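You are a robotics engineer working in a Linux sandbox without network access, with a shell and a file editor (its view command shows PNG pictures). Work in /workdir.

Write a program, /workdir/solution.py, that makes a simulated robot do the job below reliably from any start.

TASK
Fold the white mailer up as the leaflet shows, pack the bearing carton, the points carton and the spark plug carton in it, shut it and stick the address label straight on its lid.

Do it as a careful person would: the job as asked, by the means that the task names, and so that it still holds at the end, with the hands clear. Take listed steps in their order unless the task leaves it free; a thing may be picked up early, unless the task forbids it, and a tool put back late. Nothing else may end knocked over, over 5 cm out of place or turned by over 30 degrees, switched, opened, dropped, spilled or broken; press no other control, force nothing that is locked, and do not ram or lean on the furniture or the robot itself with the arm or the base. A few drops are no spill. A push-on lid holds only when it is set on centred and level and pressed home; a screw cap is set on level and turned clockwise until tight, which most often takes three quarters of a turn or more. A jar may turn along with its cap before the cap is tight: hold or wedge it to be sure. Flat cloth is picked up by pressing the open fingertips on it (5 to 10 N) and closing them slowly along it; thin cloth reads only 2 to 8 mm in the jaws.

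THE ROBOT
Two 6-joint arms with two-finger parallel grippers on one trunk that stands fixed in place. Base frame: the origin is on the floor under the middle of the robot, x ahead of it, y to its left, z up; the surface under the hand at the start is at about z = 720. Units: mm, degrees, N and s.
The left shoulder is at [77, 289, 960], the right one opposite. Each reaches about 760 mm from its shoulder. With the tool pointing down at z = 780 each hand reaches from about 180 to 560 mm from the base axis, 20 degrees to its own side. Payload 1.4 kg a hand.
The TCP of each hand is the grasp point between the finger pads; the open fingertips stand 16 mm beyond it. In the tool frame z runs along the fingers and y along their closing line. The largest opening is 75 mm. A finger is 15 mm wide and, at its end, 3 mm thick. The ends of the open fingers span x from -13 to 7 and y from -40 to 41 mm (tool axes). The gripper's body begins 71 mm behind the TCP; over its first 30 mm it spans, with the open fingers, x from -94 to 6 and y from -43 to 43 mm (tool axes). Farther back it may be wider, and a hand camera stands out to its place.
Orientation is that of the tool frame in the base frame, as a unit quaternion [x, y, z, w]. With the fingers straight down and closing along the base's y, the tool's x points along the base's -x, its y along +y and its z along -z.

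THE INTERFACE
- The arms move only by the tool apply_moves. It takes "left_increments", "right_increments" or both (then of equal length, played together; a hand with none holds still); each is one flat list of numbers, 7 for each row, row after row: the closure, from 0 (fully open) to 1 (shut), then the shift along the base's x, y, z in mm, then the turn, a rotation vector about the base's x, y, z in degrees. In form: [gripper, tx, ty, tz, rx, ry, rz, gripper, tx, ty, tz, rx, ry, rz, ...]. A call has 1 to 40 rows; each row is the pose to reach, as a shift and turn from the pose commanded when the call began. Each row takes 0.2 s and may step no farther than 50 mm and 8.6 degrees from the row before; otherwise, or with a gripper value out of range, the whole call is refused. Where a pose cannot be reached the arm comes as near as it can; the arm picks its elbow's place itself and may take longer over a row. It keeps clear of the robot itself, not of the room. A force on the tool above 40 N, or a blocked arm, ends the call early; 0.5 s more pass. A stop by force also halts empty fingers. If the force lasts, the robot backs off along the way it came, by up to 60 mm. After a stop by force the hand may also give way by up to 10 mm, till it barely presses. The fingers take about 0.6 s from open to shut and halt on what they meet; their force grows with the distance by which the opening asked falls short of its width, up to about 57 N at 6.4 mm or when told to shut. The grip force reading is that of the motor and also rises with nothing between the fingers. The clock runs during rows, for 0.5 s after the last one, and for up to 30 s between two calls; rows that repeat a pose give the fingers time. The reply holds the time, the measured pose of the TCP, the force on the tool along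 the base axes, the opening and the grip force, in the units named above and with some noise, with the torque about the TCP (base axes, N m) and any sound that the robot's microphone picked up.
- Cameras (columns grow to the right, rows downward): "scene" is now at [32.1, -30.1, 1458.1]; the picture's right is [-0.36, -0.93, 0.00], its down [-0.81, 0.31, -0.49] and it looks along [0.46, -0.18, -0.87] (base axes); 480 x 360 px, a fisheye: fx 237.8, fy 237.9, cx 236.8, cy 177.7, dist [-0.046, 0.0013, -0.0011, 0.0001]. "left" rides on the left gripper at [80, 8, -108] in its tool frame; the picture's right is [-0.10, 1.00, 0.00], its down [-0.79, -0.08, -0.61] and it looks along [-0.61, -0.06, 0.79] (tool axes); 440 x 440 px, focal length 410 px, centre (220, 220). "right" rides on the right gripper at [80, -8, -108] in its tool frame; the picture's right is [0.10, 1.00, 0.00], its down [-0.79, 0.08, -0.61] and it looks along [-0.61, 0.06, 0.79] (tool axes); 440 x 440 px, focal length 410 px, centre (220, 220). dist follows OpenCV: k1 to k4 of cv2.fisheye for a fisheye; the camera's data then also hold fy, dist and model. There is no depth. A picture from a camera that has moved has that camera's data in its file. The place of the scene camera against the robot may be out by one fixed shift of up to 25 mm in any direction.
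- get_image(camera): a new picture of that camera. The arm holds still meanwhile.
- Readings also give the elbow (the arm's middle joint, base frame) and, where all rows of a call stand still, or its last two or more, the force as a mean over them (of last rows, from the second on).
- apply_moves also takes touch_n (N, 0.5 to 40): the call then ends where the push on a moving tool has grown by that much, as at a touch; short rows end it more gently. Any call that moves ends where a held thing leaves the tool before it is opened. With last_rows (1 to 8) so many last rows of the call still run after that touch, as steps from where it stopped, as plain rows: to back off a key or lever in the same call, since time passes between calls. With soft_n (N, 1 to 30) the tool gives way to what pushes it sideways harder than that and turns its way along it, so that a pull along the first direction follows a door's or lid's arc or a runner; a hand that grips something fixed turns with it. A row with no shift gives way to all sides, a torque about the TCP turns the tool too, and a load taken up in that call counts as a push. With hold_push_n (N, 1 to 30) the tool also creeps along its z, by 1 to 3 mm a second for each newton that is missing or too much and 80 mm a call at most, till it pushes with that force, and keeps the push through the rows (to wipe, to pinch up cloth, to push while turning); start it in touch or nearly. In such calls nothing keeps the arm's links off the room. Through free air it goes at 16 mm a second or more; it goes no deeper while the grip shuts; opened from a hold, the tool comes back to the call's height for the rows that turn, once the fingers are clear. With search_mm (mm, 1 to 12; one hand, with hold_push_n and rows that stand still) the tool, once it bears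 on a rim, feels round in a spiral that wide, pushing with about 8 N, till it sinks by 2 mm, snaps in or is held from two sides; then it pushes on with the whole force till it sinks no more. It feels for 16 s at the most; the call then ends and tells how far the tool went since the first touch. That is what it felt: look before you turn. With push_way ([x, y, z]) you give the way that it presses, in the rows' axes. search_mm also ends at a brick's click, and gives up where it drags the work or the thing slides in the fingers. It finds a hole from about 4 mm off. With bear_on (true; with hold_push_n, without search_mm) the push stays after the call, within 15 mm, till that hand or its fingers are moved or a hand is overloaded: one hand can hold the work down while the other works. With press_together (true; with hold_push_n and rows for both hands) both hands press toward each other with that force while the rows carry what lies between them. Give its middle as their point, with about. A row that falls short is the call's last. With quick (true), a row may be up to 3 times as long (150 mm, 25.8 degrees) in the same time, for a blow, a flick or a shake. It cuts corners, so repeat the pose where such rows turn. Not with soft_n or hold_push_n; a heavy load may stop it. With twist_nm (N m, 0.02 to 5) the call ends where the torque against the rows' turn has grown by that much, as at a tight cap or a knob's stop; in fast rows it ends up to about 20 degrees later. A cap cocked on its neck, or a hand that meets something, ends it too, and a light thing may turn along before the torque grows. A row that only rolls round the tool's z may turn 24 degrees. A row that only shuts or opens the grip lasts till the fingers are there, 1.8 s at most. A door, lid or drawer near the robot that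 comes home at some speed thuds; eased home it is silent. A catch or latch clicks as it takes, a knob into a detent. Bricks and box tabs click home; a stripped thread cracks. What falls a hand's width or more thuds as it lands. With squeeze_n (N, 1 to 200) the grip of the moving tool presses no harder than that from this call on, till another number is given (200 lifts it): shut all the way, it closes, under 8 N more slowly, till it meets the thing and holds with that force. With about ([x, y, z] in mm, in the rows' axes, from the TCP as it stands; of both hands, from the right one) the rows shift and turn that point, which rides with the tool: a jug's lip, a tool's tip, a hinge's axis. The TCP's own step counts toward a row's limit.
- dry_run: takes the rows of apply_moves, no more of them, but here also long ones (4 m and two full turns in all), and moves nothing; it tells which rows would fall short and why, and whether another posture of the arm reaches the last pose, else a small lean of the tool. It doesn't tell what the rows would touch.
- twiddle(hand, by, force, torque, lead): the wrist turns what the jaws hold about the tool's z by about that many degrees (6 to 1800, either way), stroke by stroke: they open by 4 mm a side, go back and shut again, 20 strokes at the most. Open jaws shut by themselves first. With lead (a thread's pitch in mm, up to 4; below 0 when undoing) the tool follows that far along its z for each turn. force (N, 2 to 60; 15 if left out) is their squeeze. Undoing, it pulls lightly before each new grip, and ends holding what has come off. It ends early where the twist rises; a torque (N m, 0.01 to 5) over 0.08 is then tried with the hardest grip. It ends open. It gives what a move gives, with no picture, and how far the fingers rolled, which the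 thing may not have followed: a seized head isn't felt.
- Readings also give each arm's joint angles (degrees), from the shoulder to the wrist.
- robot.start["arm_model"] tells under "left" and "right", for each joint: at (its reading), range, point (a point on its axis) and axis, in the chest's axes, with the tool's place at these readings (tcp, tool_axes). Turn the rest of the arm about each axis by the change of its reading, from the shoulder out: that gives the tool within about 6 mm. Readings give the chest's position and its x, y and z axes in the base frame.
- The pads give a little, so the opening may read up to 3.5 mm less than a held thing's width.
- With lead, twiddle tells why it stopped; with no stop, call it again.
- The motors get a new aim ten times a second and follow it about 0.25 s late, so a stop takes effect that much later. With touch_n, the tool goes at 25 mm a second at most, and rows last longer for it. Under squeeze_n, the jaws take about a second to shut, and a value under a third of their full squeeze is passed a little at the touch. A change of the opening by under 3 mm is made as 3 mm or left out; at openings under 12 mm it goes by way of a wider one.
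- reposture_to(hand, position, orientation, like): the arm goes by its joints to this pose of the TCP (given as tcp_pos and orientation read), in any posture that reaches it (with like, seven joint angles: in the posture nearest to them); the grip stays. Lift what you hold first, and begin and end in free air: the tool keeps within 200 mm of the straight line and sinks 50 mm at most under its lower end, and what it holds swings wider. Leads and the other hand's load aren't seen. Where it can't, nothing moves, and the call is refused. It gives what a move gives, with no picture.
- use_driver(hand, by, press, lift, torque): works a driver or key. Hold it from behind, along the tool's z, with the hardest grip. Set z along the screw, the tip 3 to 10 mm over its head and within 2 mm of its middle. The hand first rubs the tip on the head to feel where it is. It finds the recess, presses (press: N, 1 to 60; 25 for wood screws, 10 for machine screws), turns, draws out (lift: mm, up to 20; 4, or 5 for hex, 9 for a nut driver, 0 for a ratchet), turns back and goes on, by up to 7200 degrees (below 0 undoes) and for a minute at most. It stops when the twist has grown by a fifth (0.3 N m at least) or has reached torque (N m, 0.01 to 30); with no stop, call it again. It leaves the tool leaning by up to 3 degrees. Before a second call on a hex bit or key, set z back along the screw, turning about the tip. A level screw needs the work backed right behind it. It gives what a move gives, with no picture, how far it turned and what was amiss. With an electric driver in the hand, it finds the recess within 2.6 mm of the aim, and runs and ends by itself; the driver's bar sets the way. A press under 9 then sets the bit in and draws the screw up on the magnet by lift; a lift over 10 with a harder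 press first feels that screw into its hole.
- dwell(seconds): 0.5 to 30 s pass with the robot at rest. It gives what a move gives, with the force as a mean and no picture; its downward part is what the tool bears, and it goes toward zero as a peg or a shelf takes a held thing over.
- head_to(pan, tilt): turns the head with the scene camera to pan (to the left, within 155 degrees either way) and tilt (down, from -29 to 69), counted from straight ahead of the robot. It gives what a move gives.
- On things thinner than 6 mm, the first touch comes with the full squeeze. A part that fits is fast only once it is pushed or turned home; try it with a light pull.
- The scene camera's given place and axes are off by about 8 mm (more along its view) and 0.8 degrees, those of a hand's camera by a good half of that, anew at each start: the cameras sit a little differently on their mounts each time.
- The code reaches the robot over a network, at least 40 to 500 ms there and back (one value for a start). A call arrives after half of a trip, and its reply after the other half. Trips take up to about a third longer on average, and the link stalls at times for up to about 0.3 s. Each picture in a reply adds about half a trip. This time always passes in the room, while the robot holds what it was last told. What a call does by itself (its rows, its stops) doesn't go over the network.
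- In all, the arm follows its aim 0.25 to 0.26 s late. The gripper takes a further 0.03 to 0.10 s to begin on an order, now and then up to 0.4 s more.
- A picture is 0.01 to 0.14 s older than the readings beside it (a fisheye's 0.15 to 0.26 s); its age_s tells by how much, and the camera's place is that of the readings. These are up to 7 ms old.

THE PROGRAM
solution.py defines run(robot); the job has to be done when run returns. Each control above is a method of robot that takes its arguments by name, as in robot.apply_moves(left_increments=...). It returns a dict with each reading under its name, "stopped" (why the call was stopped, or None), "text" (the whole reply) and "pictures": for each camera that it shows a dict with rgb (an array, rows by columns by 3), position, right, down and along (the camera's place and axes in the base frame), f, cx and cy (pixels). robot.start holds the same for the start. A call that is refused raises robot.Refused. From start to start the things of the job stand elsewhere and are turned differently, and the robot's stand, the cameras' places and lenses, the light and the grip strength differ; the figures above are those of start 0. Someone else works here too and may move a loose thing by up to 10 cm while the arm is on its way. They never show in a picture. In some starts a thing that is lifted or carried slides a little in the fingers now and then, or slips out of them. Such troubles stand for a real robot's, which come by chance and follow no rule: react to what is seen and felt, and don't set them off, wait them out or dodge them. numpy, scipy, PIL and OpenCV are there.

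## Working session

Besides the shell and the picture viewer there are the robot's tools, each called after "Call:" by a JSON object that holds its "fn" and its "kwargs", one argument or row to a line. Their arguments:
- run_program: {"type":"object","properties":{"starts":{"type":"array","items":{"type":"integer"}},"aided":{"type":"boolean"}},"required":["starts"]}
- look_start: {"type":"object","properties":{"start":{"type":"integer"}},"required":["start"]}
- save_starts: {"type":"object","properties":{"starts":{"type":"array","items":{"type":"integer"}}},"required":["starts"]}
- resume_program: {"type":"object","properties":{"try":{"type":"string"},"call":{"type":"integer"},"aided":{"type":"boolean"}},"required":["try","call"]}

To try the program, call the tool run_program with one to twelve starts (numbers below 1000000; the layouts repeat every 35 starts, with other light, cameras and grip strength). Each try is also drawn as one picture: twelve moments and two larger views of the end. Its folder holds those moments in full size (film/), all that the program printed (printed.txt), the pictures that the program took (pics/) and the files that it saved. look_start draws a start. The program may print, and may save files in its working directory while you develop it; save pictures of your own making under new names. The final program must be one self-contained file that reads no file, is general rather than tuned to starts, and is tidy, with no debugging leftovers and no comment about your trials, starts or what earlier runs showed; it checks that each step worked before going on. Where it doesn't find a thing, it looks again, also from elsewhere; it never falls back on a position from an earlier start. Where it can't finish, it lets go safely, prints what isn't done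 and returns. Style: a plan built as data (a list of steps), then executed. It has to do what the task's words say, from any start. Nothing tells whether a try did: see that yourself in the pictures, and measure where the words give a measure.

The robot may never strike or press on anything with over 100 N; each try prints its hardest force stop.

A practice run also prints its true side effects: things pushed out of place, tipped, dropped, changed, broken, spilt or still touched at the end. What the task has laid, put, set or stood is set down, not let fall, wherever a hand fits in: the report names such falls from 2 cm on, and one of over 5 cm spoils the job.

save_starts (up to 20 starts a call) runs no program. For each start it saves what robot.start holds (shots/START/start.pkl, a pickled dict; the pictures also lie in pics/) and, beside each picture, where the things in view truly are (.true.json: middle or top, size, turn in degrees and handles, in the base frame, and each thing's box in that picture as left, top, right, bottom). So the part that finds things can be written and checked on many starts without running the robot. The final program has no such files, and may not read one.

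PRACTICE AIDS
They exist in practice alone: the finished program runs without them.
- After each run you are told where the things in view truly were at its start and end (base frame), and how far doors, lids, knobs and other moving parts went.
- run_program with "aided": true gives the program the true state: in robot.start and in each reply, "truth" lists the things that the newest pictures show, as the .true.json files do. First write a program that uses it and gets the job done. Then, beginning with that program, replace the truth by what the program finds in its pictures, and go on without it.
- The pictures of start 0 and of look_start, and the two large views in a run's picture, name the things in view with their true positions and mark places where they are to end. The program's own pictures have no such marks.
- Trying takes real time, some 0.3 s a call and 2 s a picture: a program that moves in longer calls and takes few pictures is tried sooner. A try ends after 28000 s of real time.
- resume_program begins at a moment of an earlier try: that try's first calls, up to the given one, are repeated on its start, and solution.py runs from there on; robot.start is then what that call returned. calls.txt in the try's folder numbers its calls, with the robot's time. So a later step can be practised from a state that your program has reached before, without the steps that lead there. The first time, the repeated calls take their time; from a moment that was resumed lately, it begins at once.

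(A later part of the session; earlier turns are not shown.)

```bash
cd /workdir; ls; wc -l src/*.py; cat src/f_fold.py
```

```text
__pycache__
dev
old
pics
runs
shots
solution.py
src
start0
v
   152 src/a_geom.py
   356 src/b_arm.py
    54 src/b_box.py
   349 src/c_see.py
    74 src/d_cal.py
   289 src/e_job.py
   262 src/e_place.py
   315 src/f_fold.py
   161 src/g_lid.py
   103 src/h_label.py
    90 src/k_plan.py
  2205 total
# ---------------------------------------------------------------- folding

OUT, BACK = np.array([-1.0, 0, 0]), np.array([0, 1.0, 0])


def prise(job, arm, panel, reach, along, leans, camera, angle):
    """Lifts a panel's edge off the table: one finger stands behind its crease, the other closes on its edge."""
    hinge, behind = crease(panel, {}), 9
    span = min(reach + behind + 10, OPEN + 4)

    def leaning(lean, a, span=None, height=0):
        chord = np.array([reach * cos(a) + behind, reach * sin(a) - CARD])
        return (hinge @ shift(-behind, along, CARD / 2 + height + 5 * abs(sin(lean)))
                @ ry(-np.degrees(np.arctan2(chord[1], chord[0])))
                @ tool(((span or np.linalg.norm(chord)) / 2, 0, 0), (0, sin(lean), -cos(lean)), (0, camera, 0)))

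    lean = job.handiest(arm, leans, lambda lean: [leaning(lean, 0), leaning(lean, angle)])
    pose = partial(leaning, lean)
    press, squeeze = between(abs(lean), ((0, 26, 11), (20, 22, 11), (38, 19, 9)))
    #@ print('   prise lean',lean)

    def push(down, lift):
        standing = rotate(hinge, (0, (down - lift) * sin(lean / 3.5), -down))
        return np.r_[standing + lift * UP, np.cross(rotate(hinge, (-(reach + behind) / 2, 0, 0)), standing - lift * UP)]

    job.swing(arm, Way(pose(0, span, 80), span - 4))
    job.confirm()
    job.move(arm, pose(0, span, 8))
    job.rig.settle(arm)
    job.move(arm, pose(0, span), Way(push=push(press / 1.6, -press / 5.5)), speed=25)
    job.move(arm, Way(pose(0, reach + behind + 3), reach + behind - 4), speed=25, squeeze_n=squeeze)
    job.rig.grip(arm, 0, squeeze)
    job.move(arm, *[Way(pose(a), push=push(press, 3)) for a in steps(0, angle, 6)], speed=25)
    job.rig.wait(8)
    #@ brief(job,'prised',arm,'','fW','Llidwing','LinW','LWtop','RinW','RWtop')
    job.move(arm, Way(push=push(8, 0)), speed=50)
    job.rig.grip(arm, span - 4)
    job.move(arm, SLACK, pose(angle * 0.75, span, 12), pose(angle / 3, span, 60), speed=50)
    job.stand_off(arm)


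def prise_side(job, arm):
    prise(job, arm, "left inner", 59.2, 0, (-20,), 1, 44)


def prise_front(job, arm):
    prise(job, arm, "front", 61, -45, (0,), -1, 28)


def prise_wing(job, arm):
    prise(job, arm, "left wing", 52.2, -188, range(-18, -39, -4), 1, 36)


def hold_down(job, arm, point, width, lean, force=19):
    """Holds the mailer down at a point of its floor with a hand whose fingers run down along lean."""
    along = np.r_[lean, -np.sqrt(1 - np.dot(lean, lean))]
    aside = -unit(np.r_[lean, 0])
    pose = lambda height, back=0: tool(np.r_[point, height] + back * aside, along, aside)
    job.swing(arm, Way(pose(100, 20), width))
    job.move(arm, pose(55), pose(14, -6))
    job.rig.settle(arm)
    job.move(arm, pose(5), Way(push=force * np.r_[0.4 * along[:2], -1]), speed=40)
    job.confirm()
    return lambda: job.move(arm, SLACK, pose(20, 3), pose(70, 40), pose(120, 55), shift(x=-210) @ pose(130, 55))


def hold_floor(job, arm, x):
    """Holds a mailer whose front and back walls stand down by its floor, with shut fingers."""
    pose = lambda height=0: shift(x, 0, 3 + height) @ heading(60, 57, 150)
    job.swing(arm, Way(pose(10) @ shift(z=-130), 0))
    job.confirm()
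    job.move(arm, pose(10) @ shift(z=-130), pose(10))
    job.rig.settle(arm)
    job.move(arm, pose(), Way(push=(1, 1, -17)), speed=40)
    job.confirm()
    return lambda: job.move(arm, SLACK, pose(10), pose(10) @ shift(z=-130))


def fold_front(job, arm, top=155):
    hinge = crease("front", {})

    def fork(a, out=0, height=0):
        tilt = np.interp(a, (15, 70), (30, 14))
        along = unit((-sin(tilt), np.clip((a - 20) / 160, 0, 0.7), -cos(tilt)))
        point = apply(ry(-a), (61, -45, -1.4)) + 11 * along if a < 90 - tilt else apply(ry(-a), (50, -45, -1.4))
        return hinge @ by_finger(tool(point + [out, 0, height], along, (0, -1, 0)), (1, 0, 0), 24)

    inward = lambda a, force: rotate(hinge @ ry(-a), force * UP)
    release = hold_down(job, job.other(arm), (-50, 55), OPEN, (sin(42), 0))
    job.swing(arm, Way(fork(11, 16, 60), 24))
    job.move(arm, fork(11, 16))
    job.rig.settle(arm)
    job.move(arm, fork(11), Way(fork(20), push=inward(20, 3.5)), speed=30)
    #@ job.assume=lambda s:{'front':20+s*(top-20)}; TOUCH.add('front')
    job.follow(arm, *[Way(fork(a), push=inward(a, np.interp(a, (20, 140), (3.5, 5.5)))) for a in (*steps(20, top, 10), top)], most=8)
    #@ brief(job,'front',arm,'left','fW')
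    job.rig.wait(10)
    #@ job.assume=lambda s:{'front':top-s*(top-80)}
    job.move(arm, *[Way(fork(a), push=(0, 0, 0)) for a in steps(top, 80, 12)], speed=60)
    #@ job.assume={'front':93}
    job.move(arm, fork(80, height=70))
    job.angles["front"] = 93
    release()
    job.stand_off(*job.arms)


def fold_back(job, arm, top=155):
    """The back wall has no free edge, so it is raised by the lid's left wing."""
    helper = job.other(arm)
    #@ job.assume={'front':93}; TOUCH.update(['left wing','lid']); K=('fW','bW','lid','Llidwing')

    def angles(a):
        return {"back": a, "left wing": np.interp(a, (0, 45, 90, 125), (28, 22, 10, -12)),
                "lid": np.interp(a, (0, 15, 45, 60, 138, 165), (0, 11, 11, 7, 7, -30))}

    def jaws(a, point, dip, skew, width):
        """The jaws round the wing, with the lower finger's tip at a point of the lid's frame."""
        lid = folded("lid", angles(a))
        along = rotate(lid, (cos(skew) * cos(dip), sin(skew), -cos(skew) * sin(dip)))
        normal = rotate(lid, (sin(dip), 0, cos(dip)))
        return by_finger(tool(apply(lid, point), along, np.cross(along, normal)), -normal, width - 3)

    def fork(a):
        x, y, z, dip, skew, width = (np.interp(a, (4, 15, 35, 56), values) for values in (
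            (-92, -90, -90, -90), (198, 196, 190, 184), (-6, -4, -3, -2), (38, 32, 24, 22), (20, 15, 0, -22), (28, 22, 16, 14)))
        return Way(jaws(a, (x, y, z), dip, skew, width), width, rotate(rx(a), 2.8 * UP))

    pinch = lambda a, dip=None: jaws(a, (-90, 184, -1), angles(a)["left wing"] if dip is None else dip, -22, 3)

    def raised(a):
        radial = rotate(rx(a + 4), BACK)
        return Way(pinch(a), 0, rotate(rx(a + 4), 3.2 * UP) - np.interp(a, (56, 75, 95), (0, 2, 11)) * radial, loose=radial)

    def lowered(a, share=1.0, dip=None):
        return Way(pinch(a, dip), 0, share * np.array([0, -0.8, -np.interp(a, (100, 138), (11, 7))]), loose=UP)

    release = hold_down(job, helper, (5, 0), OPEN, (0, sin(38)))
    #@ job.assume={'front':93,'left wing':14}
    entry = [jaws(0, (x, y, z), dip, 20, 30) for x, y, z, dip in (
        (-156, 184, 2.5, 50), (-134, 186, 2.5, 48), (-122, 188, 2.5, 46), (-114, 190, 3, 42), (-106, 193, 4, 40),
        (-99, 196, 5, 38), (-94, 198, 6, 38))]
    job.swing(arm, Way(shift(z=60) @ entry[0], 30))
    job.move(arm, shift(z=3) @ entry[0])
    job.rig.settle(arm)
    job.move(arm, *entry[:2], speed=30)
    #@ brief(job,'under',arm,'left',*K); job.assume=None
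    job.follow(arm, *entry[2:], speed=40)
    #@ job.assume=lambda s:{'front':93,**angles(56*s)}
    job.follow(arm, *map(fork, [*steps(0, 16, 4), *steps(16, 56, 7)]), most=5)
    #@ job.assume={'front':93,**angles(56)}
    job.move(arm, Way(pinch(56), 8), speed=40)
    job.rig.grip(arm, 0, 30)
    arm.extra = np.zeros(3)
    #@ brief(job,'pinch',arm,'',*K); job.assume=lambda s:{'front':93,**angles(56+39*s)}
    job.follow(arm, *map(raised, steps(56, 95, 7)), most=2)
    #@ job.assume={'front':93,**angles(95)}
    release()
    #@ job.assume=lambda s:{'front':93,**angles(95+43*s)}
    job.follow(arm, *map(lowered, steps(95, 138, 6.5)), most=2)
    #@ brief(job,'138',arm,'',*K); job.assume={'front':93,**angles(138)}

    def presser(a, force=0, height=0):
        point = apply(folded("back", {"back": a}), (-45, 61.5 + 46, -1 - height))
        return Way(tool(point, (sin(35), -0.15, -cos(35)), OUT), 0, force * unit((0, -0.5 * sin(a), -1)))

    job.angles.update(angles(138))
    job.swing(helper, Way(shift(-110, 0, 60) @ presser(138, height=40).tip, 0))
    job.move(helper, presser(138, height=25))
    job.move(helper, presser(138, 5), speed=40)
    #@ job.assume=lambda s:{'front':93,**angles(138+(top-138)*s)}; TOUCH.add('back')
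    pressed = *steps(138, top, 5), top, top
    job.rig.follow(job.placed({arm: [Way(pinch(a), push=(0, 0, np.interp(a, (138, 155), (-4, 2)))) for a in pressed],
                               helper: [presser(a, 11) for a in pressed]}), most=6)
    job.rig.wait(10)
    #@ brief(job,'pressed',helper,'scene',*K); job.assume=lambda s:{'front':93,**angles(top+(138-top)*s)}
    job.rig.move(job.placed({arm: [lowered(138)], helper: [presser(138)]}), speed=40)
    #@ job.assume={'front':93,**angles(138)}
    job.move(helper, presser(138, height=25), shift(-170, 0, 80) @ presser(138, height=25).tip)
    #@ job.assume=lambda s:{'front':93,**angles(138-48*s)}
    job.move(arm, lowered(125, 0.7, -8), lowered(110, 0.5, -4), lowered(100, 0.3, -2), lowered(92, 0.2, 0), speed=60)
    #@ brief(job,'returned',arm,'',*K); job.assume={'front':93,'back':92}
    job.move(arm, SLACK)
    job.rig.grip(arm, 26)
    job.draw_back(arm, 75, speed=60)
    job.angles.update(back=92, lid=0)
    job.stand_off(*job.arms)


STANDING = {"front": 90, "back": 90}


EAR_SWEEPS = {      # the ear's angle, and the fingers' heading as they push it
    "left back ear": ((-40, 5, 42, 75), (20, -5, 40, 75), (50, 10, 38, 90), (80, 28, 32, 102), (135, 48, 30, 118), (165, 58, 30, 132)),
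    "left front ear": ((-65, 50, 65, 70), (-10, 60, 58, 70), (50, 32, 52, 45), (110, 2, 55, 15), (165, -28, 50, -28))}


def fold_ear(job, arm, name, first, top=165):
    """Sweeps an ear into the mailer with shut fingers."""
    def stick(a, back=0):
        point = apply(folded(name, {**STANDING, name: a}), (-141, 92 if "back" in name else -92, -5))
        return shift(*point) @ heading(*between(a, EAR_SWEEPS[name])) @ shift(z=-back)

    #@ K=('LfE','LbE','RfE','RbE','bW','fW'); sd=arm.name; nm=name.replace('left',sd); TOUCH.add(nm); base=dict(job.assume)
    job.move(arm, Way(stick(first, 60), 0), stick(first))
    #@ job.assume=lambda s:{**base,nm:max(base[nm],first+s*(top-first))}
    job.follow(arm, *map(stick, steps(first, top, 15)), most=3)
    job.rig.wait(8)
    #@ brief(job,name[5:],arm,arm.name,*K); job.assume=lambda s:{**base,nm:max(95,top-s*(top-70))}
    job.move(arm, *[Way(stick(a), push=(0, 0, 0)) for a in steps(top, 70, 20)])
    #@ job.assume={**base,nm:95}
    job.move(arm, stick(70, 80))


def right_walls(job, arm):
    """Folding the ears pushes the front and back walls out; this pushes them upright again."""
    #@ K=('LfE','LbE','RfE','RbE','bW','fW','lid'); TOUCH.update(['front','back'])
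    for sign, facing in ((-1, heading(20, 50, 45)), (1, heading(-3, 40, 52))):
        stick = lambda y, back=0: shift(-88, sign * y, 40) @ facing @ shift(z=-back)
        job.move(arm, stick(82, 90), stick(82))
        job.move(arm, stick(62), Way(push=(0, -sign * 1.5, 0)), speed=40)
        #@ brief(job,'nudged',arm,'',*K)
        job.move(arm, Way(stick(80), push=(0, 0, 0)), stick(80, 90))
    #@ brief(job,'walls',arm,'',*K)


def fold_ears(job, arm):
    #@ job.assume=dict(job.angles)
    release = hold_floor(job, job.other(arm), -12)
    job.swing(arm, Way(shift(-220, 55, 140) @ heading(10, 45, 70), 0))
    fold_ear(job, arm, "left back ear", -38)
    fold_ear(job, arm, "left front ear", -65)
    job.angles.update({arm.name + " front ear": 92, arm.name + " back ear": 92})
    release()
    job.stand_off(*job.arms)


def fold_side(job, arm):
    """Raises the side wall at the arm's side, rolls it over the ears and clicks its tabs home."""
    def jaws(x, z, tilt, lean, width):
        """The inner finger's tip is at x and z; with a tilt, the outer finger's is lower."""
        T = tool((x, 0, z), (sin(tilt) * cos(lean), sin(lean), -cos(tilt) * cos(lean)), -BACK)
        return T @ shift(0, np.sign(T[:3, 1] @ OUT) * width / 2, 0)

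    def pushing(outer, top, inner, reach, force, drag=0.0):
        panel = folded("left inner", {"left outer": outer, "left top": top, "left inner": inner})
        x, _, z = apply(panel, (-171 - reach, 0, -2))
        tilt, lean, width = between(outer, ((0, 45, 0, 0), (20, 42, 2, 0), (50, 35, 14, 20), (90, 25, 28, 52)))
        return Way(jaws(x, z, tilt, lean, width), width, rotate(panel, (-drag, 0, force)))

    def astride(z, force):
        x, tilt = between(z, ((20, -90, 0), (26, -79, 5), (32, -70, 10), (40, -63, 16), (50, -59, 22), (70, -58, 25)))
        width = (x + 105) / cos(tilt)
        return Way(jaws(x, z, tilt, 28, width), width, (np.interp(z, (25, 55), (0, 3.5)), 0.25 * force, -force))

    def finger():
        return apply(inv(job.frame) @ arm.tip, [(0, -arm.opening / 2, 0), (0, arm.opening / 2, 0)])[:, ::2].dot(
            np.diag([arm.side, 1])).max(0)

    #@ K=[k.replace('L',arm.name[0].upper()) for k in ('LoutW','LWtop','LinW','bW','fW')]; sd=arm.name; TOUCH.update([sd+' inner',sd+' outer',sd+' top'])
    #@ A=lambda f,t,i:{k.replace('left',sd):v for k,v in {**STANDING,'left outer':f,'left top':t,'left inner':i,'left front ear':90,'left back ear':90}.items()}; job.assume=A(0,0,19)
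    entry = lambda x, height=0: Way(jaws(x, 4 + height, 45, 0, 0), 0)
    first = job.angles.get(job.other(arm).name + " outer", 0) < 45
    release = hold_floor(job, job.other(arm), -40 if first else -14)
    if first:
        job.swing(arm, Way(shift(-130, -120, 120) @ heading(20, 50, 45), 0))
        right_walls(job, arm)
    job.swing(arm, entry(-245, 80))
    job.move(arm, entry(-245, 4))
    job.rig.settle(arm)
    job.move(arm, entry(-213), speed=40)
    #@ job.assume=lambda s:A(90*s,5,25)
    job.follow(arm, *[pushing(a, 5, 25, np.interp(a, (40, 90), (32, 20)), 2.2) for a in (0, 5, *range(10, 91, 10))], most=4)
    #@ brief(job,'up',arm,'',*K); job.assume=A(90,15,32)
    job.move(arm, pushing(90, 5, 25, 14, 3))
    job.move(job.other(arm), Way(push=(6, 1, -18)))
    for force in np.arange(7, 18, 1.5):
        job.move(arm, pushing(90, 15, 32, 14, force, 1.5), speed=30)
        job.rig.wait()
        #@ brief(job,'%.1f %s'%(force,finger()),arm,'',*K)
        if finger()[0] > -80 or globals().get("MOCK"):
            break
    else:
        raise Failed("the side wall's top crease doesn't give")
    #@ job.assume=None
    force, z = 5.0, 78.0
    for _ in range(25):
        job.move(arm, astride(z - 7, force), speed=40)
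        job.rig.wait()
        sunk, z = z - finger()[1], finger()[1]
        force = np.clip(force + (6 - sunk) / 5, 3, 14)
        #@ brief(job,'%.1f %s'%(force,finger()),arm,'',*K)
        if z < 28 or globals().get('MOCK') and _>6:
            break
    #@ brief(job,'rolled',arm,arm.name,*K)
    job.move(job.other(arm), Way(push=(1, 1, -17)))
    job.rig.wait(6)
    job.move(arm, Way(jaws(-92, 27, 0, 26, 16), 22, (0, 0, 0)), speed=30)
    job.rig.heard = ""
    job.rig.grip(arm, 0)
    job.rig.grip(arm, 7)
    for force in (8, 14, 20, 24, 28):
        job.move(arm, Way(jaws(-92, 24, 0, 26, 16), push=(0, 0.25 * force, -force)), speed=40)
        job.rig.wait()
        #@ brief(job,'down%d'%force,arm,'',*K)
        if "click" in job.rig.heard:
            break
    job.move(arm, SLACK)
    job.rig.grip(arm, 30)
    job.draw_back(arm, 90)
    job.angles.update({arm.name + " outer": 90, arm.name + " top": 80, arm.name + " inner": 100})
    #@ job.assume=None
    release()
    job.stand_off(*job.arms)
```

```bash
cd /workdir; cat src/k_plan.py; cat dev/o.sh; cat dev/devlib.py
```

```text
# ---------------------------------------------------------------- the plan

class Step:
    """One step of the job: what to do, and how to tell that it worked.

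    bends gives, for each crease that the step moves, its usual angle afterwards, and the least and most allowed.
    """

    def __init__(self, title, action, *arguments, bends=None, check=None, at=None, tries=3):
        self.title, self.action, self.arguments = title, action, arguments
        self.bends, self.check, self.at, self.tries = bends or {}, check, at, tries

    def do(self, job):
        if self.at:
            bring(job, self.at)
        self.action(job, *self.arguments)
        job.angles.update({name: usual for name, (usual, *_) in self.bends.items()})
        if self.bends:
            job.locate(*self.bends)
        for name, (_, *limits) in self.bends.items():
            if limits and not limits[0] <= job.angles[name] <= limits[1]:
                raise Failed("the %s stands at %.0f degrees" % (name, job.angles[name]))
        if self.check and not self.check(job, *self.arguments):
            raise Failed("it isn't seen to be done")


def look_round(job):
    job.rig.call("head_to", **HEAD)
    job.frame = job.sight_blank()[0]
    job.map_table()


def learn_errors(job, count):
    job.calibrate(count)
    job.map_table()


def side_steps(arm, station):
    side = arm.name
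    return [Step("fold the %s ears in" % side, fold_ears, arm, at=station,
                 bends={side + " front ear": (92, 40, 160), side + " back ear": (92, 40, 160)}),
            Step("roll the %s wall over" % side, fold_side, arm, at=station,
                 bends={side + " outer": (90, 80, 100), side + " top": (80,), side + " inner": (100, 60, 160)})]


def make_plan(job):
    left, right = job.arms
    return [
        Step("find the things", look_round),
        Step("check the arms and cameras", learn_errors, 9),
        Step("lay the mailer ready", learn_errors, 7, at=FLAT),
        Step("lift the right wall's edge", prise_side, right, at=FLAT, bends={"right inner": (19, 9, 50)}),
        Step("lift the left wall's edge", prise_side, left, at=FLAT, bends={"left inner": (19, 9, 50)}),
        Step("lift the front wall's edge", prise_front, left, at=FLAT, bends={"front": (11, 5, 50)}),
        Step("fold the front wall up", fold_front, left,
             bends={"front": (93, 75, 112), "left front ear": (-40,), "right front ear": (-40,)}),
        Step("lift the left wing's edge", prise_wing, left, bends={"left wing": (14, 6, 40)}),
        Step("fold the back wall up", fold_back, left,
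             bends={"back": (92, 75, 112), "lid": (0,), "left wing": (5,), "left back ear": (-14,), "right back ear": (-14,)}),
        *side_steps(left, LEFT_SIDE),
        *side_steps(right, RIGHT_SIDE),
        *[Step("pack the " + carton.name, pack, carton, at=SHUTTING, check=is_packed, tries=5) for carton in job.cartons],
        Step("fold the left wing in", fold_wing, left, at=SHUTTING, bends={"left wing": (103, 85, 160)}),
        Step("fold the right wing in", fold_wing, right, at=SHUTTING, bends={"right wing": (103, 85, 160)}),
        Step("fold the tuck in", fold_tuck, right, bends={"lid": (-5,), "tuck": (58, 35, 110)}),
        Step("shut the lid", shut_lid, right, bends={"lid": (90, 82, 100), "tuck": (90, 70, 160)}),
        Step("stick the label on", stick_label, right, check=label_is_on)]


def carry_out(job, step):
    for _ in range(step.tries):
        try:
            step.do(job)
            return True
        except (Failed, job.rig.robot.Refused) as trouble:
            print("Trouble as I tried to %s: %s." % (step.title, trouble))
            #@ if STRICT and not isinstance(trouble,Moved): return False
            job.let_go()
    return False


def run(robot):
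    job = Job(robot)
    plan = make_plan(job)
    for number, step in enumerate(plan):
        if not carry_out(job, step):
            print("Not done: " + "; ".join(step.title for step in plan[number:]) + ".")
            return
    job.park()
    print("The mailer is folded, packed, shut and labelled.")
#!/bin/bash
# o.sh run start firststep [laststep]
awk -v a=$3 -v b=${4:-99} '/^== /{k=$2} k>=a && k<=b' /workdir/runs/$1_start$2/out.txt | grep -v -E "^CHECK|^   (load|lean|prise lean)" | sed -E 's/ [0-9:]{8} \{.*//; s/np.float[0-9]*//g; s/  +/ /g; s/\[ /[/g; s/\. / /g; s/\.\]/]/g' | cut -c1-${W:-170}
import pickle, os, sys, copyreg, time
REAL={}
import builtins
def print(*a,**k):
    if 'file' in k or globals().get('MOCK'): return builtins.print(*a,**k)
    with open('out.txt','a') as f: builtins.print(*a,file=f,**k)
    if str(a[0]).startswith(('Trouble','GAVE','Not done','The mailer is')): builtins.print(*[str(x)[:200] for x in a])
np.set_printoptions(precision=1,suppress=True,linewidth=200)
class Spy:
    """dev wrapper: counts calls, keeps the newest truth"""
    def __init__(s,robot,n=0): s.r=robot; s.n=n; s.start=robot.start; s.Refused=robot.Refused; s.truth={t['name']:t for t in robot.start.get('truth',[])}; s.last=robot.start
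    def __getattr__(s,k):
        def f(**a):
            t0=time.time(); r=getattr(s.r,k)(**a); s.n+=1; s.last=r; REAL[k]=REAL.get(k,0)+time.time()-t0
            s.truth={t['name']:t for t in r.get('truth',[])}
            for key in r:
                if 'sound' in key or 'hear' in key or 'short' in key or 'reach' in key: print('   [%d] %s: %s'%(s.n,key,r[key]))
            for line in r.get('text','').splitlines():
                if re.search('click|thud|heard|crack',line): print('   [%d] TEXT'%s.n,line[:200])
            if r.get('stopped'): print('   [%d] STOP'%s.n,r['stopped'])
            return r
        return f
def _arm(name,d):
    a=Arm.__new__(Arm); a.__dict__.update(d); return a
class P(pickle.Pickler):
    def persistent_id(s,o):
        if isinstance(o,Spy): return 'spy'
        if isinstance(o,(type,type(_arm))) and globals().get(o.__name__) is o: return 'cls:'+o.__name__
    def reducer_override(s,o):
        if globals().get(type(o).__name__) is type(o) and not isinstance(o,(type,Spy)): return copyreg._reconstructor,(type(o),object,None),o.__dict__
        return NotImplemented
def save(job,name):
    spy=job.rig.robot; job.assume=None
    with open(f'ck_{name}.pkl','wb') as f: P(f).dump((job,spy.n))
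    print('CHECKPOINT',name,'call',spy.n)
def restore(robot,run,name):
    spy=Spy(robot)
    class U(pickle.Unpickler):
        def persistent_load(s,pid): return spy if pid=='spy' else globals()[pid[4:]]
    job,spy.n=U(open(f'/workdir/runs/{run}/ck_{name}.pkl','rb')).load()
    for a in job.arms: a.push=np.r_[a.push,np.zeros(6-len(a.push))]; a.extra=getattr(a,'extra',np.zeros(3)); a.adrift=getattr(a,'adrift',False)
    JOBS[:]=[job]
    return job
JOBS=[]
AB={'left':'L','right':'R','front':'f','back':'b','outer':'out','inner':'in','wall':'W','ear':'E','lid':'lid','wing':'wing','top':'top','tuck':'tuck','flap':''}
def angles(job):
    T=job.rig.robot.truth; s=' '.join(''.join(AB[w] for w in n.split()[2:])+'=%d'%round(t['now']) for n,t in sorted(T.items()) if 'now' in t)
    m=T.get('white mailer')
    return s+(' | %s yaw %.0f tilt %s'%([int(v) for v in m['centre']],m['yaw'],m['tilt']) if m else '')
def where(job,arm): return '%s %s F%s w%.0f'%(arm.name[0],apply(inv(job.frame),arm.tip[:3,3]),rotate(inv(job.frame),arm.force),arm.opening)
def show(job,label,*cams):
    job.rig.wait()
    for c in cams:
        r=job.rig.call('get_image',camera=c); cv2.imwrite('s_%03d_%s_%s.png'%(job.rig.robot.n,label.replace(' ','_'),c),r['pictures'][c]['rgb'][...,::-1])
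    print(f'[{job.rig.robot.n}]',label,*[where(job,a) for a in job.arms if a.tip[2,3]<915 or abs(a.tip[1,3])<400],'|',angles(job))
def brief(job,label,arm,cam,*keys):
    job.rig.wait()
    for c in cam.split():
        r=job.rig.call('get_image',camera=c); cv2.imwrite('s_%03d_%s_%s.png'%(job.rig.robot.n,label.replace(' ','_'),c),r['pictures'][c]['rgb'][...,::-1])
    print(f'[{job.rig.robot.n}]',label,where(job,arm),'g%.0f'%arm.grip_force,*[w for w in angles(job).split() if w.split('=')[0] in keys],angles(job).partition('|')[2].replace(', ',',').replace('yaw ','').replace(' tilt 0','') if keys else '')
_wait=Rig.wait
def _logged(s,seconds=0.5):
    _wait(s,seconds)
    if isinstance(s.robot,Spy):
        with open('log.txt','a') as f:
            for a in s.arms: print(a.side,*a.aim,*a.q,*a.force,*s.robot.last[a.name+'_wrist_torque'],file=f)
Rig.wait=_logged
import re
def dry(job,arm,tips):
    origin=chain(arm.side,arm.aim)[0]; flat=[]
    for T in tips:
        T=T@inv(TIP); flat+=[1-arm.width/OPEN,*(T[:3,3]-origin[:3,3]),*rotvec(T@inv(origin))]
    return job.rig.robot.dry_run(**{arm.name+'_increments':[float(v) for v in flat]})
def finger(T,toward,width):
    return T@shift(0,-np.sign(T[:3,1]@toward)*(width/2+2),0)
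def seen_tip(job,arm):
    v=job.look(arm); f,info,share=match_blank(v,job.frame,6)
    return inv(f)@arm.tip_at(arm.q),share
def now(job,name): return job.rig.robot.truth.get('white mailer '+name,{}).get('now',np.nan)
def quick_carry(job,arm,src,dst,width,z=6):
    rig=job.rig; best=None
    for k in (0,90,180,270):
        for lean in (0,15,30,40):
            G=rz(k)@tool((0,0,z+5*sin(lean)),(sin(lean),0,-cos(lean)),(-1,0,0)); room=min(arm.solve(P@shift(z=h)@G)[1] for P in (src,dst) for h in (0,80))-lean/3
            if best is None or room>best[0]: best=room,G
    G=best[1]; rig.swing({arm:src@shift(z=90)@G}); rig.move({arm:[Way(src@shift(z=30)@G,width=75)]}); rig.settle(arm); rig.move({arm:[src@G]},60)
    rig.send({arm:[(arm.aim,0)]},squeeze_n=8); rig.move({arm:[src@shift(z=60)@G,dst@shift(z=60)@G,dst@shift(z=10)@G]}); rig.move({arm:[dst@G]},30); rig.send({arm:[(arm.aim,75)]},squeeze_n=200); rig.move({arm:[dst@shift(z=90)@G]})
def true_frame(job):
    t=job.rig.robot.truth.get('white mailer')
    if t and not globals().get('MOCK'): job.frame=on_table(t['centre'][0],t['centre'][1],t['yaw'])
    return job.frame
def ori(az,el,roll): return rz(az)@ry(90+el)@rz(180+roll)
_rmove=Rig.move
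def _lmove(s,paths,speed=120.0,**o):
    _rmove(s,paths,speed,**o)
    if isinstance(s.robot,Spy) and not globals().get('MOCK'):
        with open('moves.txt','a') as f:
            B=JOBS[0].frame if JOBS and JOBS[0].frame is not None else np.eye(4)
            print(s.robot.n,*['%s want%s miss%s push%s w%.0f g%.0f'%(a.name[0],apply(inv(B),a.wanted[:3,3]).round(),rotate(inv(B),(a.tip-a.wanted)[:3,3]).round(),rotate(inv(B),a.push[:3]),a.opening,a.grip_force) for a in paths],file=f)
Rig.move=_lmove
NOTE=[]; LEANS=[]; LOADS=[]
def log_view(job,view,name):
    if globals().get('MOCK'): return
    spy=job.rig.robot; p=spy.last['pictures'][name]
    pickle.dump(dict(picture=p,pose=view.pose,free=np.packbits(view.free>0),truth=spy.truth,frame=job.frame,angles=job.angles),open('v_%04d_%s.pkl'%(spy.n,name),'wb'))
def short(n): return ''.join(AB[w] for w in n.split())
def true_angles(job):
    out={}
    for n,t in job.rig.robot.truth.items():
        if 'now' in t: out[' '.join(w for w in n.split()[2:] if w not in('wall','flap') and not(w=='lid' and 'lid ' in n))]=t['now']
    return out
def log_locate(job,frame,angles,share,unsure):
    t=job.rig.robot.truth.get('white mailer'); A=true_angles(job)
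    print('[%d] at'%job.rig.robot.n,frame[:2,3].round(),'%.1f'%yaw_of(frame),'share %.2f'%share,'err %s'%np.r_[frame[:2,3]-t['centre'][:2],wrap(yaw_of(frame)-t['yaw'])] if t else '',
          *['%s=%.0f%s'%(short(n),a,'/%.0f'%A[n] if n in A else '') for n,a in angles.items() if n in unsure or abs(a-A.get(n,a))>6])
def log_map(job,view):
    im=np.dstack([view.plan(view.rgb[...,k]) for k in (2,1,0)]).astype(np.uint8); im[job.clutter,2]=255; im[job.table&~grown(job.table,-1)]=(255,0,255)
    for c in job.cartons: cv2.polylines(im,[cell(laid(c.frame,rectangle(*c.size[:2]))).round().astype(np.int32)],True,(0,255,0))
    cv2.imwrite('map_%d.png'%job.rig.robot.n,im.transpose(1,0,2)[::-1,::-1])
    for n,f in [(c.name,c.frame) for c in job.cartons]+[('address label',job.label)]:
        t=job.rig.robot.truth.get(n); print('   ',n,f[:2,3].round(),round(yaw_of(f)),t and np.r_[f[:2,3]-t['centre'][:2],(yaw_of(f)-t['yaw']+45)%90-45])
STRICT=True
def play(robot,first=0,last=99,source=None):
    """dev driver: steps first..last, a checkpoint after each"""
    job=restore(robot,*source) if source else Job(Spy(robot)); JOBS[:]=[job]; job.assume={}
    cs=job.cartons; job.cartons=job.all=getattr(job,'all',list(cs)); plan=make_plan(job); job.cartons=cs
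    for k,step in list(enumerate(plan))[first:last+1]:
        print('==',k,step.title,time.strftime('%H:%M:%S'),{a:round(b) for a,b in REAL.items()},'cpu %.0f'%time.process_time()); REAL.clear(); LEANS.clear(); LOADS.clear(); job.assume=dict(job.angles)
        ok=carry_out(job,step)
        if LEANS: print('   lean',max(LEANS,key=lambda l:l[1]))
        if LOADS: print('   load',max(LOADS,key=lambda l:l[1]))
        if not ok: print('GAVE UP',step.title); show(job,'failed','scene','left','right'); return job
        save(job,'s%d'%k)
    return job
```

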